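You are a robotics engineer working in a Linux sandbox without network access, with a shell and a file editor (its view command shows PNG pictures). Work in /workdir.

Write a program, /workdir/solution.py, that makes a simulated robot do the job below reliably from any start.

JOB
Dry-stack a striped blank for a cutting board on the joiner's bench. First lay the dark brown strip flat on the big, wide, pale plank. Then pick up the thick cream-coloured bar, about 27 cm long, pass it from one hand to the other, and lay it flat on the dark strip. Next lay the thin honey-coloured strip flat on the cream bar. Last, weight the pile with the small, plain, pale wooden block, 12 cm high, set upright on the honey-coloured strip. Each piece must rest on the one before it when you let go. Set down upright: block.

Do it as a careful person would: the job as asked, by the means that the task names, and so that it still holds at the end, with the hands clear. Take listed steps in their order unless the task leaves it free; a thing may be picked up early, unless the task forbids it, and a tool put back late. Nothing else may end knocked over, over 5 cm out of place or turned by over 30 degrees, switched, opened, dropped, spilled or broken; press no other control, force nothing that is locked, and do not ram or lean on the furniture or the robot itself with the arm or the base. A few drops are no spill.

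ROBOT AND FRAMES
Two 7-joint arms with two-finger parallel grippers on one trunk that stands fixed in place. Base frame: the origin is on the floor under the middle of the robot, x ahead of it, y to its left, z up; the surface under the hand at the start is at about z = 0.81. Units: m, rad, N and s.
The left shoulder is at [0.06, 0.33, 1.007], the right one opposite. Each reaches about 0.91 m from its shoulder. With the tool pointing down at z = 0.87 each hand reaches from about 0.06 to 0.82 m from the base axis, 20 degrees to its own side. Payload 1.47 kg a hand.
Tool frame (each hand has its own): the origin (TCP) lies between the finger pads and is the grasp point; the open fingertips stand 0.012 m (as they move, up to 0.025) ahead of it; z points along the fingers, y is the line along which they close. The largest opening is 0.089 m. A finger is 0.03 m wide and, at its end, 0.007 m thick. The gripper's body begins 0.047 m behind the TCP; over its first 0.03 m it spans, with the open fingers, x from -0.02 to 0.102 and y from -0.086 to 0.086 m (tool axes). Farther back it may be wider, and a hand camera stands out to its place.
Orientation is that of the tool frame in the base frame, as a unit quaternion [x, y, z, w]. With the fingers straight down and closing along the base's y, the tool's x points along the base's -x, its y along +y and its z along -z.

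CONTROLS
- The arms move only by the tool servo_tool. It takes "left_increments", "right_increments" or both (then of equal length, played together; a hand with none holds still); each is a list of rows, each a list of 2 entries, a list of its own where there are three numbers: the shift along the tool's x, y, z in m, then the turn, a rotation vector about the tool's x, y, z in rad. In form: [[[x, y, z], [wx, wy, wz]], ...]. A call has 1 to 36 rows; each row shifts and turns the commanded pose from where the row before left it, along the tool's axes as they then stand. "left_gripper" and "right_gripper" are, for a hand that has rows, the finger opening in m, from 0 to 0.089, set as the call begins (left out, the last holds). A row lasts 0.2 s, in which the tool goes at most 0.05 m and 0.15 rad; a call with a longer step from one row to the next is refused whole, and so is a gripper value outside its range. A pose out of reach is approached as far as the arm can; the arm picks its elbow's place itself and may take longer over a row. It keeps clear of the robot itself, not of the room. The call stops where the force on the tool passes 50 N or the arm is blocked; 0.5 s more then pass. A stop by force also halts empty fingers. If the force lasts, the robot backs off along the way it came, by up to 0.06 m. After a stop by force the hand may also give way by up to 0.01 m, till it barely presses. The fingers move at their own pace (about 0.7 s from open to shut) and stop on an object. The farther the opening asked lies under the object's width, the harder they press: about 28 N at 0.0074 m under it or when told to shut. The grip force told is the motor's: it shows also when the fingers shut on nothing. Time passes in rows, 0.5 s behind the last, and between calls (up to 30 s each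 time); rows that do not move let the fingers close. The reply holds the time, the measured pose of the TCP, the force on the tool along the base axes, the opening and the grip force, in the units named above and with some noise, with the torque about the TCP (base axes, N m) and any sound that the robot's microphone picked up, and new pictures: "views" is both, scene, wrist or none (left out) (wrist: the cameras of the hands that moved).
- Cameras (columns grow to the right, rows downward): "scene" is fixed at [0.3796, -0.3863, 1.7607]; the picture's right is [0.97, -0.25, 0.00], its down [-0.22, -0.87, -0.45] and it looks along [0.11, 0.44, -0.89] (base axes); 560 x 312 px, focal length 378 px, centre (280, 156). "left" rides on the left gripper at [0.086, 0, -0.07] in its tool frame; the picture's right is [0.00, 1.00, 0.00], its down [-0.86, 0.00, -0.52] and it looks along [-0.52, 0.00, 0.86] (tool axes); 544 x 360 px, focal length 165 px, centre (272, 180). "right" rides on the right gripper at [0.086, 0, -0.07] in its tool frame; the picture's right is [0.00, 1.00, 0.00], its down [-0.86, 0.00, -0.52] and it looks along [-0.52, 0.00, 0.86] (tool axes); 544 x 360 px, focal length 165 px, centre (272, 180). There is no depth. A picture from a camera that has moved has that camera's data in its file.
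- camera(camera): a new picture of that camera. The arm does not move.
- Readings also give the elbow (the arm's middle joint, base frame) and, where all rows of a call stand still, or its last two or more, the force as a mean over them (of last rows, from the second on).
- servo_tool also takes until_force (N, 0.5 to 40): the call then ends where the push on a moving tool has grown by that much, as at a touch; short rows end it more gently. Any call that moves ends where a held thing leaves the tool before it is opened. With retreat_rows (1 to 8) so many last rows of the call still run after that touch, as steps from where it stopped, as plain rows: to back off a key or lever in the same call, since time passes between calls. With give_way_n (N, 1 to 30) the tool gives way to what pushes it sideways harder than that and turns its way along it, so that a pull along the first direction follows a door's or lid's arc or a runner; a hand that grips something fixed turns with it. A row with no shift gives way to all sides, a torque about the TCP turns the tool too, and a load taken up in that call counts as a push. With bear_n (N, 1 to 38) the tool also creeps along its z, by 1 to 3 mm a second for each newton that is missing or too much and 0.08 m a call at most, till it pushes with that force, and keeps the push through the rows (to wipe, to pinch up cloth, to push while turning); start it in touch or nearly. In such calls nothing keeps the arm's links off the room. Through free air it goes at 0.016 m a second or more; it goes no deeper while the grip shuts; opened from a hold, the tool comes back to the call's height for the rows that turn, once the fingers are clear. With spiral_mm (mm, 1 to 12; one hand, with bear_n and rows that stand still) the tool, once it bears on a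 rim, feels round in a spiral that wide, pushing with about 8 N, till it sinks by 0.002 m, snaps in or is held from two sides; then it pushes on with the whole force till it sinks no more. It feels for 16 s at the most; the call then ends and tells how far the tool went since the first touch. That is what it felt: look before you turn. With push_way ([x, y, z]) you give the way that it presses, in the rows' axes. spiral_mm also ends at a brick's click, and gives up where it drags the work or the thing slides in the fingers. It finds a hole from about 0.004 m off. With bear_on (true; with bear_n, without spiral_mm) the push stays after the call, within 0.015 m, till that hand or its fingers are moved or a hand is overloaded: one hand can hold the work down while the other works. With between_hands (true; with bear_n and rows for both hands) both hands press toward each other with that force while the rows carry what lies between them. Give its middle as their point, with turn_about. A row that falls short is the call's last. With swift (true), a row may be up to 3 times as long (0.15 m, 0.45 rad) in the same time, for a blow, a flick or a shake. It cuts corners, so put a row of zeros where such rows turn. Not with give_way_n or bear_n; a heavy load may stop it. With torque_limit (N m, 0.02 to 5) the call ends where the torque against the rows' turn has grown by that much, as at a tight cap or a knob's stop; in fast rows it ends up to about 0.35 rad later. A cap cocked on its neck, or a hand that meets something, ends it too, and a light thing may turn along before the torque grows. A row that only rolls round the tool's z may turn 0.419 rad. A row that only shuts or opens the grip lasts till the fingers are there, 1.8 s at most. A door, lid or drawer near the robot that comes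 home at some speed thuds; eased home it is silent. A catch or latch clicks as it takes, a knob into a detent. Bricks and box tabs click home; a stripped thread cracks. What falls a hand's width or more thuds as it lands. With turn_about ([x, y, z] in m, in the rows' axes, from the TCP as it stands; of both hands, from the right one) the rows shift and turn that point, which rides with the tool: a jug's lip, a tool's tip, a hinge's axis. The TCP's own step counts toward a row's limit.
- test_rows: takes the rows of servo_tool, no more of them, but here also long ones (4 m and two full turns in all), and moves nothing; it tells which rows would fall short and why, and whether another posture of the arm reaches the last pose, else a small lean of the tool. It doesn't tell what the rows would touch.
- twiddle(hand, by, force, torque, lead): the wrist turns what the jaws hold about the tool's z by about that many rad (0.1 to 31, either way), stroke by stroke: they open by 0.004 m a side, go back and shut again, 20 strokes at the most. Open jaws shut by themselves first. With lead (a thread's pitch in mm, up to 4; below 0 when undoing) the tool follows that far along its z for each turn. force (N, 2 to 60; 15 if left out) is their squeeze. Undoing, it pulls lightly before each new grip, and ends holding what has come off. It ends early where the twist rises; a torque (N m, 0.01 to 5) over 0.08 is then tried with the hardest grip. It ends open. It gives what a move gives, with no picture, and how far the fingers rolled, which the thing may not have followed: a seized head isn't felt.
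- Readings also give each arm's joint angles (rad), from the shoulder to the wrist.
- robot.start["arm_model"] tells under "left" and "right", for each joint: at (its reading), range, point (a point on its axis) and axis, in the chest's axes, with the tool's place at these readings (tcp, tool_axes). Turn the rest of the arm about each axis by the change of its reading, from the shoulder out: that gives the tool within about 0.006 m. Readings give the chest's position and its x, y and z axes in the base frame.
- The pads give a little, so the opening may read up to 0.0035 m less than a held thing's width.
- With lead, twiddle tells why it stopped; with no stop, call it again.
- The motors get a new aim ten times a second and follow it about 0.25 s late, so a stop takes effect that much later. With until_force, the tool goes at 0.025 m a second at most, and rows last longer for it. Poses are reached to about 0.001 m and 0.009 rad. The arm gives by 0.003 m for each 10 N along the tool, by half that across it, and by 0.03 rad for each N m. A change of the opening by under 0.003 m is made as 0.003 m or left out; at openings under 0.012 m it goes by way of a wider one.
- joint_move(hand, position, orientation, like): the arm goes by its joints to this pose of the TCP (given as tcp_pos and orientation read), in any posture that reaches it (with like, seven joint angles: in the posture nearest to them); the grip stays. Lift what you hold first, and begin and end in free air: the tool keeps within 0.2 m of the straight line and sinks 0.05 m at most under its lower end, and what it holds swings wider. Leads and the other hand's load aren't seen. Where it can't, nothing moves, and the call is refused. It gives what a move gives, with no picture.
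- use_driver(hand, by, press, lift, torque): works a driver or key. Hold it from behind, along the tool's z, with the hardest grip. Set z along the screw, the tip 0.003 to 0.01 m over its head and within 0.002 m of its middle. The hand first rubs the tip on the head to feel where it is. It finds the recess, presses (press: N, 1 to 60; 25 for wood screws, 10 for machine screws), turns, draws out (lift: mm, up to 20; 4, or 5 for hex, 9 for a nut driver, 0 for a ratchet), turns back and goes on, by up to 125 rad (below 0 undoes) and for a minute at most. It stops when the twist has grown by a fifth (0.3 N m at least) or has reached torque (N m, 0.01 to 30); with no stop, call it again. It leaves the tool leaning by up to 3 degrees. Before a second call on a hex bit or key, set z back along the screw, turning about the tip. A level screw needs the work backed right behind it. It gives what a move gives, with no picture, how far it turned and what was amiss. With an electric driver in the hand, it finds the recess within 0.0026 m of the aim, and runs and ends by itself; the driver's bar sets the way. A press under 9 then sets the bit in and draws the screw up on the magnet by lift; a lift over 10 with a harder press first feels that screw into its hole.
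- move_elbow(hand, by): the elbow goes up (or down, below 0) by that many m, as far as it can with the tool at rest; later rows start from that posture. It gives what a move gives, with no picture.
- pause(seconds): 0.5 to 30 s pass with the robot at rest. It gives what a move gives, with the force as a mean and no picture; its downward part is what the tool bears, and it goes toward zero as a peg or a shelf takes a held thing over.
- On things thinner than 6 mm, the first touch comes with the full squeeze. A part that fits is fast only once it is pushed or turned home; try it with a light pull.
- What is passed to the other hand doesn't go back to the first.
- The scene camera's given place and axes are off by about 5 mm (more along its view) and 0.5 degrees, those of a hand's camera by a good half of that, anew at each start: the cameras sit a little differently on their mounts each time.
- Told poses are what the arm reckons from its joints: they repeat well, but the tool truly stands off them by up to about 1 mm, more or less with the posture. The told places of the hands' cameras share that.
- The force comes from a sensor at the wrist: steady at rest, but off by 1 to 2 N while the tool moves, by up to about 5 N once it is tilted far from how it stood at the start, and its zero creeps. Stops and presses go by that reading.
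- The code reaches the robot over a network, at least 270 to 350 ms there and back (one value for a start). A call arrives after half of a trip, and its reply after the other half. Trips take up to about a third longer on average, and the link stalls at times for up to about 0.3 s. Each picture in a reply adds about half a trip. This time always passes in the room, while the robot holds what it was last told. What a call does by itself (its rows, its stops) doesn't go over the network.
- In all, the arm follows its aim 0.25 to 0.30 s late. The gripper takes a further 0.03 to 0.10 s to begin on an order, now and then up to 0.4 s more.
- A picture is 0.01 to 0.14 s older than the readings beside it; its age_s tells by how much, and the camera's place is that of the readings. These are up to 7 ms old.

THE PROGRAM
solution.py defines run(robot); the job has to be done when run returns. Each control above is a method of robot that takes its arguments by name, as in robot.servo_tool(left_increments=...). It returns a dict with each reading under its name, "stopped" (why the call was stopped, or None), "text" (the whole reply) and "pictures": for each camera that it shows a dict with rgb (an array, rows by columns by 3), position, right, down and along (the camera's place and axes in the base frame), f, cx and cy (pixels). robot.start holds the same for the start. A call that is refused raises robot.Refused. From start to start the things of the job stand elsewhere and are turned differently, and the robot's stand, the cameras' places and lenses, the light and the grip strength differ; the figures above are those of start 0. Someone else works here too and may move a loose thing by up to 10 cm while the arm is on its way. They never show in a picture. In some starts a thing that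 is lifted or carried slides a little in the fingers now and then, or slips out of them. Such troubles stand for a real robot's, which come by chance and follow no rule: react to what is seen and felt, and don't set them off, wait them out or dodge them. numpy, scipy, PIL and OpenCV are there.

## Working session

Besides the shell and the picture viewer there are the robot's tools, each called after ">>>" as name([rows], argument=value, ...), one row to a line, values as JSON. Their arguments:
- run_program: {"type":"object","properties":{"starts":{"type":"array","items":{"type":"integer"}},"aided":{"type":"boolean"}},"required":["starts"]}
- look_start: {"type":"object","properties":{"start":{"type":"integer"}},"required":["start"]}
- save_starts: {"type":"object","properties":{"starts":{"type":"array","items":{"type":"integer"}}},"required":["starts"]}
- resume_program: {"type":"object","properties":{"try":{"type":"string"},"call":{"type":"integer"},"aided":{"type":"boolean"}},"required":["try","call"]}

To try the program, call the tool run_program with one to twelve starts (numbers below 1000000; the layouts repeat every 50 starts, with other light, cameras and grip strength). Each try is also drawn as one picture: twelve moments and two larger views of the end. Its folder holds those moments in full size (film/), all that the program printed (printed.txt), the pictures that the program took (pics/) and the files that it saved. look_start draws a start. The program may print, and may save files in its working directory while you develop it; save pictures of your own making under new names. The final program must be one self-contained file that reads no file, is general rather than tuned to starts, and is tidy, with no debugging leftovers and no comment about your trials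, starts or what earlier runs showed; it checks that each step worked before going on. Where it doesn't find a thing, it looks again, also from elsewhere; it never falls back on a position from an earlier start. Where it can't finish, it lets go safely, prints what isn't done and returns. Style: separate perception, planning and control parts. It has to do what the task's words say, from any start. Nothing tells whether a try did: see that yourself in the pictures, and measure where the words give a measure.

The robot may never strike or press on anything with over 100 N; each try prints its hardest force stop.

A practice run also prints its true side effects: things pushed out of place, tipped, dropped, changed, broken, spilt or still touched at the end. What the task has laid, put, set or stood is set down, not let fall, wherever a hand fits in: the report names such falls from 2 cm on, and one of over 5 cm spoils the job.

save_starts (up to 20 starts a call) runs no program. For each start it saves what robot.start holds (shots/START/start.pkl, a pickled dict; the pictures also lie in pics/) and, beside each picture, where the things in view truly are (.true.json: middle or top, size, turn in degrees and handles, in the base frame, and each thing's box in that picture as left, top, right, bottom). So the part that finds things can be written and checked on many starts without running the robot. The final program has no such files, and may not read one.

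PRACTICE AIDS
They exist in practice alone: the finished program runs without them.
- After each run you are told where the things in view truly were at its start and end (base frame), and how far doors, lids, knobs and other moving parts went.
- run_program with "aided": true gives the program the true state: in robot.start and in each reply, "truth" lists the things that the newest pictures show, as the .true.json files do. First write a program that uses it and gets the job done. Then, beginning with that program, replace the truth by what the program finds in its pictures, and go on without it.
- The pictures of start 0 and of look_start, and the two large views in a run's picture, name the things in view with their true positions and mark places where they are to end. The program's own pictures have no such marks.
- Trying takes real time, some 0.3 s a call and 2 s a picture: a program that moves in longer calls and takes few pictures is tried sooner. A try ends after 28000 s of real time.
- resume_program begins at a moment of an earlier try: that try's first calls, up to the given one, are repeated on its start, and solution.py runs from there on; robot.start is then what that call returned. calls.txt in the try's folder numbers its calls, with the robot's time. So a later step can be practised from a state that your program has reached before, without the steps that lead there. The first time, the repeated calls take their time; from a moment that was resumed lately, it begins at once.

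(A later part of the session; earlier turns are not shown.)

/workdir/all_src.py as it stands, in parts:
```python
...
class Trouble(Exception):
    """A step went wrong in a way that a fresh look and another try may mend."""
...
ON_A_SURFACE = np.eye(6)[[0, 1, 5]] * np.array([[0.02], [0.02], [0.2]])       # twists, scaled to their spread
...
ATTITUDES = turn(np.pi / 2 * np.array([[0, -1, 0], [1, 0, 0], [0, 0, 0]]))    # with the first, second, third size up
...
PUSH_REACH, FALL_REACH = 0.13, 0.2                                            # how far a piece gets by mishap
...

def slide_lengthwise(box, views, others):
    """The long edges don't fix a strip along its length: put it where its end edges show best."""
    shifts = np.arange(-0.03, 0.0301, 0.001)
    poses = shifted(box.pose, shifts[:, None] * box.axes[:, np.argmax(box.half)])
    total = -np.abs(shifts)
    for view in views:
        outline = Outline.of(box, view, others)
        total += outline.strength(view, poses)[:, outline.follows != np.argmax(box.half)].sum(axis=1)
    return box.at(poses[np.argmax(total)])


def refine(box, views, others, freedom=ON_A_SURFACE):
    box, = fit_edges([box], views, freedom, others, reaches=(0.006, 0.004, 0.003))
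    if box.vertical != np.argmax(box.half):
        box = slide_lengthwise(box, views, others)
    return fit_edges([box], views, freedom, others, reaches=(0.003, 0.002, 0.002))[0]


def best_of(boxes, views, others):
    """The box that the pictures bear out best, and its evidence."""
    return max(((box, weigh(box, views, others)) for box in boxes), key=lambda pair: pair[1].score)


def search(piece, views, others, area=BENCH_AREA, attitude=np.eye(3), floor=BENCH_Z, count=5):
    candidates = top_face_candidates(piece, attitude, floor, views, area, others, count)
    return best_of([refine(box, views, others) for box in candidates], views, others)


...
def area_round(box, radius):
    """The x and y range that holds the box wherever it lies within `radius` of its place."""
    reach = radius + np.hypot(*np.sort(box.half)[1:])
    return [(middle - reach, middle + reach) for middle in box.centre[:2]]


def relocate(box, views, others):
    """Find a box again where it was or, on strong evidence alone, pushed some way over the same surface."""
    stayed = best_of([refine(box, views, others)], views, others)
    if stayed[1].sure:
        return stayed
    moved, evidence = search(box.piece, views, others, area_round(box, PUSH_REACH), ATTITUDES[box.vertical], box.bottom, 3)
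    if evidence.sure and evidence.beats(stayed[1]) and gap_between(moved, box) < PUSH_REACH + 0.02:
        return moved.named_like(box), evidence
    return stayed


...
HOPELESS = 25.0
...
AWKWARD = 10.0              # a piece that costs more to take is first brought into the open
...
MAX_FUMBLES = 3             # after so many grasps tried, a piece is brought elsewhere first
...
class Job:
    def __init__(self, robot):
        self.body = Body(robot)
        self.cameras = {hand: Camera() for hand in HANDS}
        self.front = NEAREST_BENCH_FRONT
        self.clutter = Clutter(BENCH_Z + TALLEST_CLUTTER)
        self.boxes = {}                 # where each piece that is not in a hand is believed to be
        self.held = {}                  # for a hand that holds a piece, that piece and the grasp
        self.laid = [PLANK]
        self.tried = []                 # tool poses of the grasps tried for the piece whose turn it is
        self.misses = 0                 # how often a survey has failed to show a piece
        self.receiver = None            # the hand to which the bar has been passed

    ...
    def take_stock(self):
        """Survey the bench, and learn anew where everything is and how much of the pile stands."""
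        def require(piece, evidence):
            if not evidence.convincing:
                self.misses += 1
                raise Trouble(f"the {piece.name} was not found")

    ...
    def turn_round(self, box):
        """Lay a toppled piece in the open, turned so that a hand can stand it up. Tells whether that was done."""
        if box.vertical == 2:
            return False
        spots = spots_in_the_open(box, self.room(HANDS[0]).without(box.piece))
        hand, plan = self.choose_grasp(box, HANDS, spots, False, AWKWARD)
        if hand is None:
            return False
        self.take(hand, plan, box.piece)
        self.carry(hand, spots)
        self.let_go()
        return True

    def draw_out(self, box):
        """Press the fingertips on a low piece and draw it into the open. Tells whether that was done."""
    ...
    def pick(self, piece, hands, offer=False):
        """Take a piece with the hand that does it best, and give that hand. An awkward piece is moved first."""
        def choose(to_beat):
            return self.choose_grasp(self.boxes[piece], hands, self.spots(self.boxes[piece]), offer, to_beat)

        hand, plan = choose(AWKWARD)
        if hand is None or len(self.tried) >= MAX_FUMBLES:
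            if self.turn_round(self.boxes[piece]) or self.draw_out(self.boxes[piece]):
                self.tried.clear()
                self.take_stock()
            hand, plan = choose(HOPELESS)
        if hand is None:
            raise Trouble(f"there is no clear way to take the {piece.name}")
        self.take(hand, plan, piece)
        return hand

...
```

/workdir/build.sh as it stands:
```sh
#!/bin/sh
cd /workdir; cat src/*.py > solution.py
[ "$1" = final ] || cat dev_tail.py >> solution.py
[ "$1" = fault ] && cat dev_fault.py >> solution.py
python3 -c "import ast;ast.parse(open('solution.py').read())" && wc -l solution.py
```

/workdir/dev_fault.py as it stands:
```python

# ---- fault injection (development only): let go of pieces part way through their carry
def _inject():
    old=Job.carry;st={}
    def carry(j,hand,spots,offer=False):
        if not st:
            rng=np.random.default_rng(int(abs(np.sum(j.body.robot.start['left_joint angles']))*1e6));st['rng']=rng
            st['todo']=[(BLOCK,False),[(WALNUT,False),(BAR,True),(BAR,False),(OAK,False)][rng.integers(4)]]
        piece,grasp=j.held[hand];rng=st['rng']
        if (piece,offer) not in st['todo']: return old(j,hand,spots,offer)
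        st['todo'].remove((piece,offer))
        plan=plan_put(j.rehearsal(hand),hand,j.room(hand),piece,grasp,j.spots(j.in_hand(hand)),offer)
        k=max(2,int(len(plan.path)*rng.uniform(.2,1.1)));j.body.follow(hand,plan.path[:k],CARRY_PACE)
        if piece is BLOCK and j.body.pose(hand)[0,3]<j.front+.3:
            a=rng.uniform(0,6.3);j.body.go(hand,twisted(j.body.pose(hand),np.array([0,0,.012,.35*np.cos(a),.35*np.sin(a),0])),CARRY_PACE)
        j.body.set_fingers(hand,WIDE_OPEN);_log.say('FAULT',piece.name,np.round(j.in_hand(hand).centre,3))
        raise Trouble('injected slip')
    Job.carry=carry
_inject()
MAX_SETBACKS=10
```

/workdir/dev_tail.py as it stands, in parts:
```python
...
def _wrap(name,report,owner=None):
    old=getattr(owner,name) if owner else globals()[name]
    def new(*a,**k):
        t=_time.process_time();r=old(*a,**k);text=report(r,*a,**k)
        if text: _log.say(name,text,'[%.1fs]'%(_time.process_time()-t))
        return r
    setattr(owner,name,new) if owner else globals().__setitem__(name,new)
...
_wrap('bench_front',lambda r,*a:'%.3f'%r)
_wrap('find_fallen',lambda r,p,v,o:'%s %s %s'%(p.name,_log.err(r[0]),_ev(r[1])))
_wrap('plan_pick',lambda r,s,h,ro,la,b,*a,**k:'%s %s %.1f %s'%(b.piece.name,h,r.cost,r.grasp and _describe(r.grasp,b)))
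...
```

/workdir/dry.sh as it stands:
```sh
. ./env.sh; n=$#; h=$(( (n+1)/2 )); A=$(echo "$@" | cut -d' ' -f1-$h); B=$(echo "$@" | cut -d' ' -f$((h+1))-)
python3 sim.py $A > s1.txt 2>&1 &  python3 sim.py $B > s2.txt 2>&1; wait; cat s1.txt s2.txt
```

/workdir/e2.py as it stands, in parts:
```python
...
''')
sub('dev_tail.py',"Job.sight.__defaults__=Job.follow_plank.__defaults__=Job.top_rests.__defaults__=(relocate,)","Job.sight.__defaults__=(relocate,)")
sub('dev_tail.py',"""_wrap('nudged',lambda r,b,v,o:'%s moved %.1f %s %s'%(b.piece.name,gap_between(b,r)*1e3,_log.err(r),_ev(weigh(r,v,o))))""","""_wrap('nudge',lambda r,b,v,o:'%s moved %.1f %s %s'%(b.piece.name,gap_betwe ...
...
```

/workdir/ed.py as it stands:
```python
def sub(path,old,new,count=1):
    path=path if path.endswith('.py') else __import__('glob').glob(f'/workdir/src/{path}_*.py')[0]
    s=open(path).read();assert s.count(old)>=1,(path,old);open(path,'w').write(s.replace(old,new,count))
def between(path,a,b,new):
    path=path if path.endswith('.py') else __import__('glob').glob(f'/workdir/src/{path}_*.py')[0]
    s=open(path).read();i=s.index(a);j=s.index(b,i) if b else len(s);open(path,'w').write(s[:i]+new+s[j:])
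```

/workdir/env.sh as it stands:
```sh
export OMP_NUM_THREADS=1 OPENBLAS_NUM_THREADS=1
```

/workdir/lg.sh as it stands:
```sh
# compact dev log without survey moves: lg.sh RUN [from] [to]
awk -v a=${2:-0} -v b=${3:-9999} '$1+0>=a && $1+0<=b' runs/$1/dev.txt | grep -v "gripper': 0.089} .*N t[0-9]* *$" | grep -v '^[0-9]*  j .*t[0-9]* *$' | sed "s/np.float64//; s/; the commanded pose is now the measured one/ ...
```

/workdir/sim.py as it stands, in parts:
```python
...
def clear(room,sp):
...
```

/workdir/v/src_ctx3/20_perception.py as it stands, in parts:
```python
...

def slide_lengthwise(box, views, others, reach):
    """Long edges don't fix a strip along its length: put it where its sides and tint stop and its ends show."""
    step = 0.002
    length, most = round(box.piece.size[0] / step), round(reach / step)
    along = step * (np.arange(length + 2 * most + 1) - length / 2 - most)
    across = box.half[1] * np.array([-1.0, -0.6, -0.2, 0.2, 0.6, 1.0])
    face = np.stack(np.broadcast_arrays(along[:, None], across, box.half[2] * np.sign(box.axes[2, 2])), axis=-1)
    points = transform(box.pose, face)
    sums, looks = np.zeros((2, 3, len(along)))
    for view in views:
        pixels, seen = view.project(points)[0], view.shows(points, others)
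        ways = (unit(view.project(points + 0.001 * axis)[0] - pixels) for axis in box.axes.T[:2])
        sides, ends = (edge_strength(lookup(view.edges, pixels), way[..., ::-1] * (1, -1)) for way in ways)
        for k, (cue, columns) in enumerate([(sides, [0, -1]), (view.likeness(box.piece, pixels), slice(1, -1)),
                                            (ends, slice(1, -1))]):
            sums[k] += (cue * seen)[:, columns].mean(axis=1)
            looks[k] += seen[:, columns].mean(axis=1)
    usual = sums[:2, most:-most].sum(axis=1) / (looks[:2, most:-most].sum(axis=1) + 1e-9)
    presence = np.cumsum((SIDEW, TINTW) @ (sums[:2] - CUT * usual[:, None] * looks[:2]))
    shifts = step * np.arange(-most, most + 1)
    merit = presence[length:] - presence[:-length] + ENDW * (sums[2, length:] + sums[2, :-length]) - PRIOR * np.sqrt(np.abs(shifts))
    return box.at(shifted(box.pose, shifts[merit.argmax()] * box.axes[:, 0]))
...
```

```bash
cd /workdir && . ./env.sh && python3 - <<'E'
from ed import *
sub('20','''def slide_lengthwise(box, views, others):''','''def slide_lengthwise(box, views, others, reach):''')
sub('20','''    shifts = np.arange(-0.03, 0.0301, 0.001)''','''    shifts = np.arange(-reach, reach + 1e-4, 0.001)''')
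sub('20','''def refine(box, views, others, freedom=ON_A_SURFACE):''','''def refine(box, views, others, freedom=ON_A_SURFACE, slide=0.03):''')
sub('20','''box = slide_lengthwise(box, views, others)''','''box = slide_lengthwise(box, views, others, slide)''')
sub('25','''    stayed = best_of([refine(box, views, others)], views, others)
''','''    stayed = best_of([refine(box, views, others, slide=slide) for slide in (0.0, 0.03, 0.11)], views, others)
''')
sub('25','''    moved, evidence = search(box.piece, views, others, area_round(box, PUSH_REACH), ATTITUDES[box.vertical], box.bottom, 3)
''','''    area = area_round(box, PUSH_REACH)
    moved, evidence = search(box.piece, views, others, area, ATTITUDES[box.vertical], box.bottom, count=3)
''')
sub('50','''            if not evidence.convincing:
                self.misses += 1
                raise''','''            self.misses += not evidence.sure
            if not evidence.convincing:
                raise''')
sub('50','''        self.misses = 0                 # how often a survey has failed to show a piece''','''        self.misses = 0                 # how often a survey has failed to show a piece for sure''')
between('50','''        hand, plan = choose(AWKWARD)''','''        if hand is None:
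            raise Trouble(f"there is no clear way to take''','''        hand, plan = choose(AWKWARD)
        if hand is None or len(self.tried) >= MAX_FUMBLES:
            if self.turn_round(self.boxes[piece]) or self.draw_out(self.boxes[piece]):
                self.tried.clear()
                self.take_stock()
                hand = None
        if hand is None:
            hand, plan = choose(HOPELESS)
''')
sub('dev_tail.py',"_wrap('find_fallen',lambda r,p,v,o:","_wrap('find_fallen',lambda r,p,v,o,a:")
E
sh lg.sh 014_start15 175 420 | grep -v "^[0-9]* \. [lr] [0-9]* {g\|joint" | cut -c1-170
```

```text
175 FAULT block [0.587 0.203 0.957]
175 ## Setback: injected slip.
207 relocate plank 12v moved 1.3 err(-0.6 -1.0 0.0 | 0.1) e0.64 t0.86 s0.99 =0.64 [0.7s]
207 relocate block 12v moved 1.9 err(-126.9 -0.9 52.9 | 1.8) tilt 17.4/90 e0.10 t0.76 s1.00 =0.10 [2.4s]
207 find_fallen block err(-0.8 -0.4 0.0 | 27.4) tilt 90.0/90 e0.44 t0.96 s1.00 =0.44 [103.8s]
207 relocate honey strip 12v moved 0.8 err(-1.1 -0.7 0.0 | 0.5) e0.50 t0.74 s1.00 =0.50 [0.5s]
207 plan_pick block left 10.0 None [0.4s]
207 plan_pick block right 10.0 None [0.5s]
207 plan_pick block left 2.2 w70+19 off+0 lean24 camT [4.8s]
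207 plan_pick block right 2.2 None [1.0s]
208 . l 18 [0.646 0.197 0.946] F [-0.7 -0.3 -1. ] op 0.0887 0N t558 
209 relocate block 1v moved 0.7 err(-1.5 -0.5 0.0 | 27.1) tilt 90.0/90 e0.57 t0.72 s1.00 =0.57 [0.0s]
211 . l 8 [0.67 0.2 0.886] F [-0.6 -0.3 -0.8] op 0.0887 0N t563 
212 nudge block moved 0.7 err(-1.3 -0.9 0.0 | 27.6) tilt 90.0/90 e0.47 t0.59 s1.00 =0.42 [0.0s]
213 . l 3 [0.673 0.199 0.881] F [-0.9 -0.2 -0.7] op 0.0887 0N t565 
214 . l 15 {'until_force': 5.0} [0.693 0.2 0.834] F [-0.9 -0.1 -0.7] op 0.0887 0N t569 
216 . l 7 [0.693 0.201 0.86 ] F [-0.7 -0.4 -3.2] op 0.0700 27N t573 
217 check_grip left err(-0.4 -0.5 -1.7 | -24.5) tilt 89.7/90 e0.65 t0.34 s0.46 =0.40 [0.2s]
217 plan_put 0.9 [9.6s]
218 . l 26 [ 0.48 -0.163 0.867] F [-1.2 -0.5 -1. ] op 0.0700 28N t590 
219 . l 15 {'until_force': 5.0} [ 0.48 -0.164 0.835] F [-0.8 -0.5 0.3] op 0.0700 28N t594 stopped in row 15 (left hand): TOUCH; the commanded pose now lies on the row's l
221 . l 13 [ 0.503 -0.121 0.945] F [-0.7 -0.1 1.3] op 0.0884 0N t599 
253 relocate plank 12v moved 0.1 err(-0.6 -1.0 0.0 | 0.1) e0.64 t0.85 s1.00 =0.64 [0.5s]
253 relocate block 12v moved 0.8 err(-0.1 -0.2 0.0 | 21.1) tilt 90.0/90 e0.44 t0.96 s1.00 =0.44 [0.4s]
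253 find_fallen block err(-0.1 -0.2 0.0 | 21.0) tilt 90.0/90 e0.44 t0.96 s1.00 =0.44 [68.2s]
253 relocate honey strip 12v moved 0.3 err(-1.1 -0.5 0.0 | 0.4) e0.50 t0.73 s1.00 =0.50 [0.2s]
253 plan_pick block right 1.5 w70+19 off+0 lean12 camT [1.9s]
253 plan_pick block left 1.5 None [0.8s]
254 . r 11 [ 0.457 -0.204 0.951] F [-0.2 0.2 0.2] op 0.0884 0N t698 
255 relocate block 1v moved 1.3 err(0.0 -1.4 0.0 | 20.4) tilt 90.0/90 e0.44 t0.94 s1.00 =0.44 [0.0s]
257 . r 8 [ 0.464 -0.193 0.887] F [-0.1 0.3 -0.2] op 0.0884 0N t702 
258 nudge block moved 0.5 err(-0.3 -1.4 0.0 | 20.7) tilt 90.0/90 e0.42 t0.87 s1.00 =0.42 [0.0s]
259 . r 3 [ 0.464 -0.192 0.883] F [-0.4 -0.6 -0.1] op 0.0884 0N t704 
260 . r 15 {'until_force': 5.0} [ 0.47 -0.183 0.834] F [ 0. -0.2 0.1] op 0.0884 0N t708 
262 . r 7 [ 0.47 -0.183 0.86 ] F [-0.5 0.3 -2.5] op 0.0700 28N t712 
263 check_grip right err(-0.8 -2.6 -0.4 | -77.1) tilt 90.0/90 e0.54 t0.66 s0.35 =0.44 [0.1s]
263 plan_put 0.8 [0.3s]
264 . r 31 [ 0.463 -0.156 0.933] F [-0.1 0. 0.6] op 0.0544 0N t716 stopped in row 6 (right hand): the held thing left the tool 
264 ## Setback: the right hand was stopped: stopped in row 6 (right hand): the held thing left the tool.
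296 relocate plank 12v moved 0.2 err(-0.8 -1.0 0.0 | 0.1) e0.64 t0.86 s1.00 =0.64 [0.3s]
296 relocate block 12v moved 26.8 err(-0.2 -0.3 0.0 | 43.7) tilt 90.0/90 e0.45 t0.95 s1.00 =0.45 [1.2s]
296 relocate honey strip 12v moved 0.3 err(-1.3 -0.7 0.0 | 0.4) e0.50 t0.73 s1.00 =0.50 [0.2s]
296 plan_pick block right 1.9 w70+19 off+0 lean24 camU [2.0s]
296 plan_pick block left 1.9 None [0.8s]
297 . r 34 [ 0.436 -0.244 0.945] F [ 0.2 -0.1 -0.4] op 0.0884 0N t790 
298 relocate block 1v moved 2.4 err(1.0 1.5 0.0 | 44.6) tilt 90.0/90 e0.50 t0.95 s1.00 =0.50 [0.0s]
300 . r 8 [ 0.45 -0.22 0.886] F [-0.4 0.3 -0.8] op 0.0884 0N t794 
301 nudge block moved 0.7 err(1.4 2.1 0.0 | 44.3) tilt 90.0/90 e0.46 t0.93 s1.00 =0.46 [0.0s]
302 . r 3 [ 0.451 -0.218 0.882] F [ 0. 0.2 -0.7] op 0.0884 0N t796 
303 . r 15 {'until_force': 5.0} [ 0.461 -0.199 0.835] F [ 0.3 0.2 -0.2] op 0.0884 0N t800 
305 . r 7 [ 0.461 -0.2 0.861] F [ 0.1 0.3 -2.8] op 0.0700 28N t804 
306 check_grip right err(1.4 1.4 2.3 | -1.8) tilt 89.8/90 e0.58 t0.65 s0.57 =0.55 [0.1s]
306 plan_put 0.9 [0.4s]
307 . r 32 [ 0.427 -0.12 0.943] F [ 0.3 -0.3 0.9] op 0.0544 0N t808 stopped in row 10 (right hand): the held thing left the tool 
307 ## Setback: the right hand was stopped: stopped in row 10 (right hand): the held thing left the tool.
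339 relocate plank 12v moved 0.1 err(-0.6 -1.0 0.0 | 0.1) e0.65 t0.85 s0.96 =0.65 [0.3s]
339 relocate block 12v moved 43.8 err(-0.3 -0.5 0.2 | -60.9) tilt 90.0/90 e0.46 t0.95 s1.00 =0.46 [1.0s]
339 relocate honey strip 12v moved 0.2 err(-1.2 -0.5 0.0 | 0.4) e0.49 t0.73 s1.00 =0.49 [0.2s]
339 plan_pick block right 2.1 w70+19 off+0 lean0 cam- [2.1s]
339 plan_pick block left 2.1 None [1.1s]
340 . r 11 [ 0.45 -0.16 0.951] F [-0.2 -0.3 0.2] op 0.0884 0N t881 
341 relocate block 1v moved 1.6 err(-0.2 -2.0 0.2 | -60.8) tilt 90.0/90 e0.42 t0.95 s1.00 =0.42 [0.0s]
343 . r 8 [ 0.45 -0.162 0.886] F [-1.2 -0.2 0.2] op 0.0884 0N t886 
344 nudge block moved 0.8 err(-0.9 -1.9 0.2 | -61.2) tilt 90.0/90 e0.38 t0.89 s1.00 =0.38 [0.0s]
345 . r 3 [ 0.45 -0.162 0.881] F [-1.1 -0.6 0. ] op 0.0884 0N t888 
346 . r 15 {'until_force': 5.0} [ 0.449 -0.162 0.832] F [-0.4 -0.6 0.4] op 0.0884 0N t892 
348 . r 7 [ 0.449 -0.161 0.858] F [-0.5 -0.4 -2.8] op 0.0700 28N t896 
349 check_grip right err(-1.5 -1.1 1.4 | -7.9) tilt 89.9/90 e0.54 t0.40 s0.43 =0.35 [0.1s]
349 plan_put 0.8 [0.2s]
350 . r 34 [0.379 0.181 0.992] F [ 0.2 -2. -1.3] op 0.0700 27N t904 
352 check_grip right err(-0.6 0.2 0.3 | -0.7) tilt 2.9/4 e0.47 t0.50 s0.60 =0.38 [0.1s]
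352 nudge honey strip moved 1.9 err(-3.0 -0.8 0.0 | 0.6) e0.49 t0.64 s1.00 =0.46 [0.0s]
353 . r 9 [0.456 0.18 0.979] F [ 0.3 -1.6 -1.4] op 0.0700 27N t908 
354 check_grip right err(-1.9 0.1 1.2 | -0.4) tilt 0.9/1 e0.61 t0.50 s0.60 =0.48 [0.1s]
355 . r 3 [0.457 0.18 0.98 ] F [ 0.6 -1.7 -1.1] op 0.0700 28N t911 
356 . r 28 {'until_force': 5.0} [0.457 0.18 0.962] F [ 0.5 -2.1 1.4] op 0.0700 28N t915 stopped in row 19 (right hand): TOUCH; the commanded pose now lies on the row's li
358 . r 13 [0.338 0.181 0.97 ] F [ 0.5 -1.8 0.8] op 0.0884 0N t921 
363 relocate plank 3v moved 1.6 err(0.1 0.4 0.0 | 0.1) e0.54 t0.93 s0.58 =0.54 [0.1s]
363 relocate block 3v moved 2.6 err(-4.5 0.7 0.0 | 0.0) e0.60 t0.50 s1.00 =0.48 [0.1s]
363 ## The block is laid.
363 cpu 365
```

```bash
cd /workdir && . ./env.sh && ./build.sh && bash dry.sh 0 17
```

```text
1797 solution.py
0 22s r 1.2 w50+34 off+0 lean12 hd180 camU|r 2.5 w60+29 off-65 lean12 hd-7 camU|l 1.2 w60+29 off+20 lean24 hd-90 camU|r 1.5 w50+34 off+20 lean24 hd48 camT|l 1.2 w40+34 off+7 lean30 hd65 camU |put 0.6 0.8 0.2 0.6 0.3 |tour
('dark strip', 'right', np.float64(1.247759463332974), 'w50+34 off+0 lean12 hd180 camU', 2.6845173835754395)
('dark strip', 'left', np.float64(1.247759463332974), None, 1.5882818698883057)
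('cream bar', 'right', np.float64(2.5223317274223302), 'w60+29 off-65 lean12 hd-7 camU', 4.358704328536987)
('cream bar', 'left', np.float64(2.5223317274223302), None, 0.9089043140411377)
('cream bar', 'left', np.float64(1.2004066473530295), 'w60+29 off+20 lean24 hd-90 camU', 1.1934006214141846)
('honey strip', 'right', np.float64(1.4652066761146658), 'w50+34 off+20 lean24 hd48 camT', 1.9878044128417969)
('honey strip', 'left', np.float64(1.4652066761146658), None, 1.279653549194336)
('block', 'left', np.float64(1.1611642128826516), 'w40+34 off+7 lean30 hd65 camU', 1.6170413494110107)
('block', 'right', np.float64(1.1611642128826516), None, 0.30895543098449707)
816 81 [array([ 0.48, -0.57, -0.82,  1.97, -0.41,  1.58, -2.35]), array([ 0.72, -0.75, -0.56,  2.16, -0.37,  1.64, -2.01])]
17 18s r 1.3 w50+34 off+0 lean0 hd180 cam-|r 1.9 w60+29 off-35 lean24 hd0 camU|l 1.4 w60+29 off+20 lean52 hd-96 camT|r 2.8 w50+21 off-35 lean34 hd90 camT|l 1.2 w40+34 off-2 lean15 hd-41 camT |put 0.7 0.6 0.4 0.7 0.5 |tour
('dark strip', 'right', np.float64(1.2748911998599475), 'w50+34 off+0 lean0 hd180 cam-', 3.2669246196746826)
('dark strip', 'left', np.float64(1.2748911998599475), None, 1.955214023590088)
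('cream bar', 'right', np.float64(1.9002532899539095), 'w60+29 off-35 lean24 hd0 camU', 1.2315685749053955)
('cream bar', 'left', np.float64(1.9002532899539095), None, 0.9063973426818848)
('cream bar', 'left', np.float64(1.441315158233856), 'w60+29 off+20 lean52 hd-96 camT', 1.0746686458587646)
('honey strip', 'right', np.float64(2.8001143907155455), 'w50+21 off-35 lean34 hd90 camT', 1.9960744380950928)
('honey strip', 'left', np.float64(2.8001143907155455), None, 0.8585493564605713)
('block', 'left', np.float64(1.2333940849077096), 'w40+34 off-2 lean15 hd-41 camT', 1.653106689453125)
('block', 'right', np.float64(1.2333940849077096), None, 0.5230770111083984)
752 81 [array([ 0.22, -0.46, -0.67,  1.99, -0.28,  1.52, -2.48]), array([ 0.73, -0.75, -0.57,  2.16, -0.38,  1.64, -2.  ])]
```

>>> run_program(starts=[6,16,18,19,20,21,23,24,27,28,29,31], aided=true)

```text
start 6: the program ran to its end; ended at 429 s after 187 calls; force stops 0; side effects: none; picture: runs/015_start6/film.png
truly, at the start (base frame, m): walnut strip middle [0.437, -0.136, 0.817], turned -179.0 degrees; maple plank middle [0.403, 0.24, 0.82], turned 93.0 degrees; maple offcut middle [0.464, -0.238, 0.821], turned -8.0 degrees; oak strip middle [0.761, -0.029, 0.817], turned -2.0 degrees; beech block middle [0.653, 0.156, 0.87], turned 102.0 degrees; joiner mallet middle [0.534, -0.376, 0.875], turned -90.0 degrees; bench holdfast middle [0.536, -0.45, 0.879], turned -90.0 degrees; long pine plank middle [0.77, 0.25, 1.202], turned -90.0 degrees; pliers middle [0.823, -0.252, 0.878], turned -82.0 degrees
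truly, at the end (base frame, m): walnut strip middle [0.405, 0.18, 0.837], turned 93.0 degrees; maple plank middle [0.403, 0.24, 0.82], turned 93.0 degrees; maple offcut middle [0.406, 0.178, 0.855], turned 93.0 degrees; oak strip middle [0.407, 0.177, 0.873], turned 93.0 degrees; belt sander middle [0.477, 0.718, 0.912], turned -90.0 degrees; joiner mallet middle [0.534, -0.376, 0.875], turned -90.0 degrees; bench holdfast middle [0.536, -0.45, 0.879], turned -90.0 degrees; dowel jig middle [0.67, 0.515, 0.875], turned -85.0 degrees; aluminium track middle [0.65, 0.83, 1.175], turned -90.0 degrees; belt sander front roller middle [0.59, 0.761, 0.838], turned to 0.0 degrees (shut 0.0, open 360.0); long padauk plank middle [0.73, 0.45, 1.235], turned -90.0 degrees; wood shaving middle [0.485, 0.859, 0.848], turned -70.0 degrees; wood shaving middle [0.507, 0.874, 0.839], turned -126.0 degrees; wood shaving middle [0.416, 0.892, 0.819], turned -2.0 degrees
truly, parts that move: belt sander front roller turns from 0 (shut) to 360 (open) degrees: 0 at the start, 0 to 0 on the way, 0 at the end
The dark strip is laid.
The cream bar is laid.
Setback: the right hand was stopped: stopped in row 7 (right hand): the held thing left the tool; the commanded pose is now the measured one.
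The honey strip is laid.
The block is laid.

start 16: the program ran to its end; ended at 510 s after 223 calls; force stops 0; side effects: none; picture: runs/015_start16/film.png
truly, at the start (base frame, m): walnut strip middle [0.459, -0.163, 0.817], turned 6.0 degrees; maple plank middle [0.406, 0.237, 0.82], turned -101.0 degrees; maple offcut middle [0.469, -0.26, 0.821], turned 0.0 degrees; oak strip middle [0.746, -0.065, 0.817], turned 17.0 degrees; beech block middle [0.657, 0.112, 0.87], turned -50.0 degrees; joiner mallet middle [0.513, -0.376, 0.875], turned -90.0 degrees; long pine plank middle [0.77, 0.25, 1.202], turned -90.0 degrees; bench holdfast middle [0.515, -0.45, 0.879], turned -90.0 degrees
truly, at the end (base frame, m): walnut strip middle [0.396, 0.183, 0.837], turned 79.0 degrees; maple plank middle [0.406, 0.237, 0.82], turned -101.0 degrees; maple offcut middle [0.401, 0.18, 0.855], turned 77.0 degrees; oak strip middle [0.401, 0.18, 0.873], turned 78.0 degrees; beech block middle [0.404, 0.181, 0.94], turned -12.0 degrees; belt sander middle [0.477, 0.718, 0.912], turned -90.0 degrees; joiner mallet middle [0.513, -0.376, 0.875], turned -90.0 degrees; bench holdfast middle [0.515, -0.45, 0.879], turned -90.0 degrees; dowel jig middle [0.649, 0.515, 0.875], turned -85.0 degrees; aluminium track middle [0.65, 0.83, 1.175], turned -90.0 degrees; long padauk plank middle [0.73, 0.45, 1.235], turned -90.0 degrees; wood shaving middle [0.485, 0.859, 0.848], turned -70.0 degrees; wood shaving middle [0.507, 0.874, 0.839], turned -126.0 degrees; wood shaving middle [0.416, 0.892, 0.819], turned -2.0 degrees
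The dark strip is laid.
Setback: the cream bar is not seen to rest as it should.
The honey strip is laid.
Setback: the left hand was stopped: stopped in row 7 (left hand): the held thing left the tool; the commanded pose is now the measured one.
The block is laid.

start 18: the program ran to its end; ended at 354 s after 148 calls; force stops 0; side effects: none; picture: runs/015_start18/film.png
truly, at the start (base frame, m): walnut strip middle [0.443, -0.16, 0.817], turned 0.0 degrees; maple plank middle [0.423, 0.22, 0.82], turned -91.0 degrees; maple offcut middle [0.451, -0.267, 0.821], turned -6.0 degrees; oak strip middle [0.651, -0.002, 0.817], turned 129.0 degrees; beech block middle [0.657, 0.162, 0.87], turned -147.0 degrees; joiner mallet middle [0.487, -0.376, 0.875], turned -90.0 degrees; bench holdfast middle [0.489, -0.45, 0.879], turned -90.0 degrees; pliers middle [0.776, -0.252, 0.878], turned -82.0 degrees; ear muffs middle [0.663, 0.32, 0.878], turned -75.0 degrees; screw carton middle [0.783, -0.27, 0.84], turned -94.0 degrees
truly, at the end (base frame, m): walnut strip middle [0.422, 0.182, 0.837], turned 89.0 degrees; maple plank middle [0.423, 0.22, 0.82], turned -91.0 degrees; maple offcut middle [0.424, 0.183, 0.855], turned 90.0 degrees; joiner mallet middle [0.487, -0.376, 0.875], turned -90.0 degrees; bench holdfast middle [0.489, -0.45, 0.879], turned -90.0 degrees; belt sander middle [0.527, 0.718, 0.912], turned -90.0 degrees; dowel jig middle [0.623, 0.515, 0.875], turned -85.0 degrees; wood shaving middle [0.482, 0.875, 0.828], turned 141.0 degrees; aluminium track middle [0.7, 0.83, 1.175], turned -90.0 degrees; wood shaving middle [0.466, 0.892, 0.819], turned -2.0 degrees
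The dark strip is laid.
The cream bar is laid.
The honey strip is laid.
The block is laid.

start 19: the program ran to its end; ended at 361 s after 154 calls; force stops 0; side effects: none; picture: runs/015_start19/film.png
truly, at the start (base frame, m): walnut strip middle [0.43, -0.116, 0.817], turned 0.0 degrees; maple plank middle [0.41, 0.264, 0.82], turned -91.0 degrees; maple offcut middle [0.43, -0.216, 0.821], turned 0.0 degrees; oak strip middle [0.64, -0.066, 0.817], turned -90.0 degrees; beech block middle [0.611, 0.099, 0.87], turned -89.0 degrees; joiner mallet middle [0.474, -0.332, 0.875], turned -90.0 degrees; bench holdfast middle [0.476, -0.406, 0.879], turned -90.0 degrees; pliers middle [0.763, -0.208, 0.878], turned -82.0 degrees; screw carton middle [0.77, -0.226, 0.84], turned -94.0 degrees; ear muffs middle [0.65, 0.364, 0.878], turned -75.0 degrees; long pine plank middle [0.77, 0.25, 1.202], turned -90.0 degrees
truly, at the end (base frame, m): walnut strip middle [0.405, 0.171, 0.837], turned -92.0 degrees; maple plank middle [0.41, 0.264, 0.82], turned -91.0 degrees; maple offcut middle [0.405, 0.178, 0.855], turned 88.0 degrees; oak strip middle [0.405, 0.182, 0.873], turned -92.0 degrees; beech block middle [0.407, 0.18, 0.94], turned -1.0 degrees; bench holdfast middle [0.476, -0.406, 0.879], turned -90.0 degrees; joiner mallet middle [0.474, -0.332, 0.875], turned -90.0 degrees; belt sander middle [0.477, 0.718, 0.912], turned -90.0 degrees; dowel jig middle [0.61, 0.559, 0.875], turned -85.0 degrees; aluminium track middle [0.65, 0.83, 1.175], turned -90.0 degrees; long padauk plank middle [0.73, 0.45, 1.235], turned -90.0 degrees; wood shaving middle [0.485, 0.859, 0.848], turned -70.0 degrees; ear muffs middle [0.65, 0.364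, 0.878], turned -75.0 degrees; wood shaving middle [0.416, 0.892, 0.819], turned -2.0 degrees
The dark strip is laid.
The cream bar is laid.
The honey strip is laid.
The block is laid.

start 20: the program ran to its end; ended at 356 s after 154 calls; force stops 0; side effects: none; picture: runs/015_start20/film.png
truly, at the start (base frame, m): walnut strip middle [0.48, -0.128, 0.817], turned 0.0 degrees; maple plank middle [0.425, 0.268, 0.82], turned 87.0 degrees; maple offcut middle [0.48, -0.228, 0.821], turned 0.0 degrees; oak strip middle [0.729, 0.036, 0.817], turned 93.0 degrees; beech block middle [0.627, 0.018, 0.87], turned 109.0 degrees; joiner mallet middle [0.524, -0.344, 0.875], turned -90.0 degrees; bench holdfast middle [0.526, -0.418, 0.879], turned -90.0 degrees; pliers middle [0.813, -0.22, 0.878], turned -82.0 degrees
truly, at the end (base frame, m): walnut strip middle [0.419, 0.176, 0.837], turned -93.0 degrees; maple plank middle [0.425, 0.268, 0.82], turned 87.0 degrees; maple offcut middle [0.419, 0.173, 0.855], turned 87.0 degrees; oak strip middle [0.419, 0.175, 0.873], turned 87.0 degrees; beech block middle [0.419, 0.175, 0.94], turned 178.0 degrees; belt sander middle [0.527, 0.718, 0.912], turned -90.0 degrees; bench holdfast middle [0.526, -0.418, 0.879], turned -90.0 degrees; joiner mallet middle [0.524, -0.344, 0.875], turned -90.0 degrees; dowel jig middle [0.66, 0.547, 0.875], turned -85.0 degrees; wood shaving middle [0.482, 0.875, 0.828], turned 141.0 degrees; aluminium track middle [0.7, 0.83, 1.175], turned -90.0 degrees
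The dark strip is laid.
The cream bar is laid.
The honey strip is laid.
The block is laid.

start 21: the program ran to its end; ended at 368 s after 147 calls; force stops 0; side effects: none; picture: runs/015_start21/film.png
truly, at the start (base frame, m): walnut strip middle [0.529, -0.16, 0.817], turned 0.0 degrees; maple plank middle [0.509, 0.22, 0.82], turned -91.0 degrees; maple offcut middle [0.529, -0.26, 0.821], turned 0.0 degrees; oak strip middle [0.776, -0.066, 0.817], turned -15.0 degrees; beech block middle [0.731, 0.097, 0.87], turned 130.0 degrees; joiner mallet middle [0.573, -0.376, 0.875], turned -90.0 degrees; bench holdfast middle [0.575, -0.45, 0.879], turned -90.0 degrees
truly, at the end (base frame, m): walnut strip middle [0.51, 0.18, 0.837], turned 89.0 degrees; maple plank middle [0.509, 0.22, 0.82], turned -91.0 degrees; maple offcut middle [0.511, 0.176, 0.855], turned 89.0 degrees; oak strip middle [0.512, 0.175, 0.873], turned 89.0 degrees; beech block middle [0.513, 0.174, 0.94], turned 179.0 degrees; belt sander middle [0.527, 0.718, 0.912], turned -90.0 degrees; bench holdfast middle [0.575, -0.45, 0.879], turned -90.0 degrees; joiner mallet middle [0.573, -0.376, 0.875], turned -90.0 degrees; dowel jig middle [0.709, 0.515, 0.875], turned -85.0 degrees; wood shaving middle [0.482, 0.875, 0.828], turned 141.0 degrees; aluminium track middle [0.7, 0.83, 1.175], turned -90.0 degrees
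The dark strip is laid.
The cream bar is laid.
The honey strip is laid.
The block is laid.

start 23: the program ran to its end; ended at 334 s after 148 calls; force stops 0; side effects: none; picture: runs/015_start23/film.png
truly, at the start (base frame, m): walnut strip middle [0.43, -0.122, 0.817], turned 0.0 degrees; maple plank middle [0.41, 0.258, 0.82], turned -91.0 degrees; maple offcut middle [0.43, -0.222, 0.821], turned 0.0 degrees; oak strip middle [0.674, -0.017, 0.817], turned -178.0 degrees; beech block middle [0.648, 0.124, 0.87], turned 178.0 degrees; joiner mallet middle [0.474, -0.338, 0.875], turned -90.0 degrees; ear muffs middle [0.65, 0.358, 0.878], turned -75.0 degrees; long pine plank middle [0.77, 0.25, 1.202], turned -90.0 degrees; bench holdfast middle [0.476, -0.412, 0.879], turned -90.0 degrees; long padauk plank middle [0.73, 0.45, 1.235], turned -90.0 degrees
truly, at the end (base frame, m): walnut strip middle [0.405, 0.181, 0.837], turned -92.0 degrees; maple plank middle [0.41, 0.258, 0.82], turned -91.0 degrees; maple offcut middle [0.406, 0.18, 0.855], turned 89.0 degrees; oak strip middle [0.406, 0.18, 0.873], turned -91.0 degrees; beech block middle [0.408, 0.181, 0.94], turned 179.0 degrees; bench holdfast middle [0.476, -0.412, 0.879], turned -90.0 degrees; joiner mallet middle [0.474, -0.338, 0.875], turned -90.0 degrees; belt sander middle [0.477, 0.718, 0.912], turned -90.0 degrees; dowel jig middle [0.61, 0.553, 0.875], turned -85.0 degrees; aluminium track middle [0.65, 0.83, 1.175], turned -90.0 degrees; long padauk plank middle [0.73, 0.45, 1.235], turned -90.0 degrees; wood shaving middle [0.485, 0.859, 0.848], turned -70.0 degrees; ear muffs middle [0.65, 0.358, 0.878], turned -75.0 degrees; wood shaving middle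 [0.507, 0.874, 0.839], turned -126.0 degrees
The dark strip is laid.
The cream bar is laid.
The honey strip is laid.
The block is laid.

start 24: the program ran to its end; ended at 524 s after 223 calls; force stops 0; side effects: none; picture: runs/015_start24/film.png
truly, at the start (base frame, m): walnut strip middle [0.43, -0.127, 0.817], turned 0.0 degrees; maple plank middle [0.418, 0.303, 0.82], turned 89.0 degrees; maple offcut middle [0.418, -0.234, 0.821], turned 170.0 degrees; oak strip middle [0.688, -0.051, 0.817], turned 175.0 degrees; beech block middle [0.707, 0.061, 0.87], turned -138.0 degrees; joiner mallet middle [0.475, -0.343, 0.875], turned -90.0 degrees; bench holdfast middle [0.476, -0.417, 0.879], turned -90.0 degrees; long pine plank middle [0.77, 0.25, 1.202], turned -90.0 degrees; ear muffs middle [0.65, 0.353, 0.878], turned -75.0 degrees
truly, at the end (base frame, m): walnut strip middle [0.414, 0.184, 0.837], turned 89.0 degrees; maple plank middle [0.418, 0.303, 0.82], turned 89.0 degrees; maple offcut middle [0.415, 0.183, 0.855], turned -91.0 degrees; oak strip middle [0.416, 0.183, 0.873], turned -91.0 degrees; beech block middle [0.415, 0.183, 0.94], turned 179.0 degrees; bench holdfast middle [0.476, -0.417, 0.879], turned -90.0 degrees; joiner mallet middle [0.475, -0.343, 0.875], turned -90.0 degrees; belt sander middle [0.477, 0.718, 0.912], turned -90.0 degrees; dowel jig middle [0.61, 0.548, 0.875], turned -85.0 degrees; aluminium track middle [0.65, 0.83, 1.175], turned -90.0 degrees; long padauk plank middle [0.73, 0.45, 1.235], turned -90.0 degrees; wood shaving middle [0.485, 0.859, 0.848], turned -70.0 degrees; ear muffs middle [0.65, 0.353, 0.878], turned -75.0 degrees; wood shaving middle [0.416, 0.893, 0.819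], turned -2.0 degrees
Setback: the right hand was stopped: stopped in row 7 (right hand): the held thing left the tool; the commanded pose is now the measured one.
Setback: the right hand touched something on its way to the dark strip.
The dark strip is laid.
The cream bar is laid.
The honey strip is laid.
The block is laid.

start 27: the program ran to its end; ended at 369 s after 141 calls; force stops 0; side effects: none; picture: runs/015_start27/film.png
truly, at the start (base frame, m): walnut strip middle [0.339, -0.21, 0.817], turned 0.0 degrees; maple plank middle [0.319, 0.17, 0.82], turned -91.0 degrees; maple offcut middle [0.339, -0.31, 0.821], turned 0.0 degrees; oak strip middle [0.54, -0.08, 0.817], turned -99.0 degrees; beech block middle [0.471, 0.105, 0.87], turned -22.0 degrees; joiner mallet middle [0.383, -0.426, 0.875], turned -90.0 degrees; long pine plank middle [0.72, 0.2, 1.202], turned -90.0 degrees; bench holdfast middle [0.385, -0.5, 0.879], turned -90.0 degrees; pliers middle [0.672, -0.302, 0.878], turned -82.0 degrees; ear muffs middle [0.559, 0.27, 0.878], turned -75.0 degrees; screw carton middle [0.679, -0.32, 0.84], turned -94.0 degrees; long padauk plank middle [0.68, 0.4, 1.235], turned -90.0 degrees; wooden tool tote middle [0.79, 0.23, 0.895], turned -90.0 degrees
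truly, at the end (base frame, m): walnut strip middle [0.322, 0.178, 0.837], turned 89.0 degrees; maple plank middle [0.319, 0.17, 0.82], turned -91.0 degrees; maple offcut middle [0.322, 0.171, 0.855], turned -91.0 degrees; oak strip middle [0.319, 0.173, 0.873], turned -90.0 degrees; beech block middle [0.321, 0.173, 0.94], turned 0.0 degrees; joiner mallet middle [0.383, -0.426, 0.875], turned -90.0 degrees; belt sander middle [0.427, 0.668, 0.912], turned -90.0 degrees; bench holdfast middle [0.385, -0.5, 0.879], turned -90.0 degrees; dowel jig middle [0.519, 0.465, 0.875], turned -85.0 degrees; aluminium track middle [0.6, 0.78, 1.175], turned -90.0 degrees; long padauk plank middle [0.68, 0.4, 1.235], turned -90.0 degrees; pliers middle [0.672, -0.302, 0.878], turned -82.0 degrees; wood shaving middle [0.366, 0.843, 0.819], turned -2.0 degrees; wood shaving middle [0.382, 0.862, 0.833], turned 153.0 degrees; screw carton middle [0.679, -0.32, 0.84], turned -94.0 degrees; wood shaving middle [0.367, 0.88, 0.818], turned 155.0 degrees
The dark strip is laid.
The cream bar is laid.
The honey strip is laid.
The block is laid.

start 28: the program ran to its end; ended at 349 s after 145 calls; force stops 0; side effects: none; picture: runs/015_start28/film.png
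truly, at the start (base frame, m): walnut strip middle [0.397, -0.16, 0.817], turned 0.0 degrees; maple plank middle [0.377, 0.22, 0.82], turned -91.0 degrees; maple offcut middle [0.397, -0.26, 0.821], turned 0.0 degrees; oak strip middle [0.621, -0.018, 0.817], turned -6.0 degrees; beech block middle [0.718, 0.149, 0.87], turned 129.0 degrees; joiner mallet middle [0.441, -0.376, 0.875], turned -90.0 degrees; pliers middle [0.73, -0.252, 0.878], turned -82.0 degrees; bench holdfast middle [0.443, -0.45, 0.879], turned -90.0 degrees; screw carton middle [0.737, -0.27, 0.84], turned -94.0 degrees; ear muffs middle [0.617, 0.32, 0.878], turned -75.0 degrees; long pine plank middle [0.77, 0.25, 1.202], turned -90.0 degrees
truly, at the end (base frame, m): maple plank middle [0.377, 0.22, 0.82], turned -91.0 degrees; maple offcut middle [0.378, 0.182, 0.855], turned -91.0 degrees; oak strip middle [0.379, 0.182, 0.873], turned 90.0 degrees; beech block middle [0.38, 0.182, 0.94], turned 179.0 degrees; joiner mallet middle [0.441, -0.376, 0.875], turned -90.0 degrees; bench holdfast middle [0.443, -0.45, 0.879], turned -90.0 degrees; belt sander middle [0.477, 0.718, 0.912], turned -90.0 degrees; dowel jig middle [0.577, 0.515, 0.875], turned -85.0 degrees; aluminium track middle [0.65, 0.83, 1.175], turned -90.0 degrees; long padauk plank middle [0.73, 0.45, 1.235], turned -90.0 degrees; wood shaving middle [0.485, 0.859, 0.848], turned -70.0 degrees; ear muffs middle [0.617, 0.32, 0.878], turned -75.0 degrees; wood shaving middle [0.416, 0.892, 0.819], turned -2.0 degrees; pliers middle [0.73, -0.252, 0.878], turned -82.0 degrees
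The dark strip is laid.
The cream bar is laid.
The honey strip is laid.
The block is laid.

start 29: the program ran to its end; ended at 421 s after 180 calls; force stops 0; side effects: none; picture: runs/015_start29/film.png
truly, at the start (base frame, m): walnut strip middle [0.43, -0.16, 0.817], turned 0.0 degrees; maple plank middle [0.41, 0.22, 0.82], turned -91.0 degrees; maple offcut middle [0.43, -0.26, 0.821], turned 0.0 degrees; oak strip middle [0.681, -0.072, 0.817], turned 0.0 degrees; beech block middle [0.631, 0.141, 0.87], turned 134.0 degrees; joiner mallet middle [0.474, -0.376, 0.875], turned -90.0 degrees; bench holdfast middle [0.476, -0.45, 0.879], turned -90.0 degrees; pliers middle [0.763, -0.252, 0.878], turned -82.0 degrees; long pine plank middle [0.77, 0.2, 1.202], turned -90.0 degrees; screw carton middle [0.77, -0.27, 0.84], turned -94.0 degrees; ear muffs middle [0.65, 0.32, 0.878], turned -75.0 degrees
truly, at the end (base frame, m): walnut strip middle [0.407, 0.181, 0.837], turned 89.0 degrees; maple plank middle [0.41, 0.22, 0.82], turned -91.0 degrees; maple offcut middle [0.408, 0.18, 0.855], turned 89.0 degrees; oak strip middle [0.408, 0.18, 0.873], turned 89.0 degrees; beech block middle [0.409, 0.18, 0.94], turned 179.0 degrees; belt sander middle [0.477, 0.668, 0.912], turned -90.0 degrees; joiner mallet middle [0.474, -0.376, 0.875], turned -90.0 degrees; bench holdfast middle [0.476, -0.45, 0.879], turned -90.0 degrees; dowel jig middle [0.61, 0.515, 0.875], turned -85.0 degrees; aluminium track middle [0.65, 0.78, 1.175], turned -90.0 degrees; wood shaving middle [0.506, 0.789, 0.837], turned -40.0 degrees; wood shaving middle [0.416, 0.842, 0.819], turned -2.0 degrees; wood shaving middle [0.432, 0.862, 0.833],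 turned 153.0 degrees; long padauk plank middle [0.73, 0.4, 1.235], turned -90.0 degrees; wood shaving middle [0.417, 0.88, 0.818], turned 155.0 degrees; ear muffs middle [0.65, 0.32, 0.878], turned -75.0 degrees
The dark strip is laid.
The cream bar is laid.
Setback: the honey strip is no longer under the hand.
The honey strip is laid.
The block is laid.

start 31: the program ran to its end; ended at 354 s after 148 calls; force stops 0; side effects: none; picture: runs/015_start31/film.png
truly, at the start (base frame, m): walnut strip middle [0.513, -0.113, 0.817], turned -10.0 degrees; maple plank middle [0.492, 0.305, 0.82], turned -93.0 degrees; maple offcut middle [0.519, -0.26, 0.821], turned 0.0 degrees; oak strip middle [0.729, -0.11, 0.817], turned -90.0 degrees; beech block middle [0.757, 0.143, 0.87], turned 154.0 degrees
truly, at the end (base frame, m): walnut strip middle [0.487, 0.189, 0.837], turned -93.0 degrees; maple plank middle [0.492, 0.305, 0.82], turned -93.0 degrees; maple offcut middle [0.488, 0.19, 0.855], turned 87.0 degrees; oak strip middle [0.489, 0.191, 0.873], turned -93.0 degrees; beech block middle [0.49, 0.194, 0.94], turned 87.0 degrees; belt sander middle [0.527, 0.718, 0.912], turned -90.0 degrees; bench holdfast middle [0.565, -0.45, 0.879], turned -90.0 degrees; joiner mallet middle [0.564, -0.376, 0.875], turned -90.0 degrees; dowel jig middle [0.699, 0.515, 0.875], turned -85.0 degrees; wood shaving middle [0.481, 0.875, 0.828], turned 141.0 degrees; aluminium track middle [0.7, 0.83, 1.175], turned -90.0 degrees
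The dark strip is laid.
The cream bar is laid.
The honey strip is laid.
The block is laid.
```

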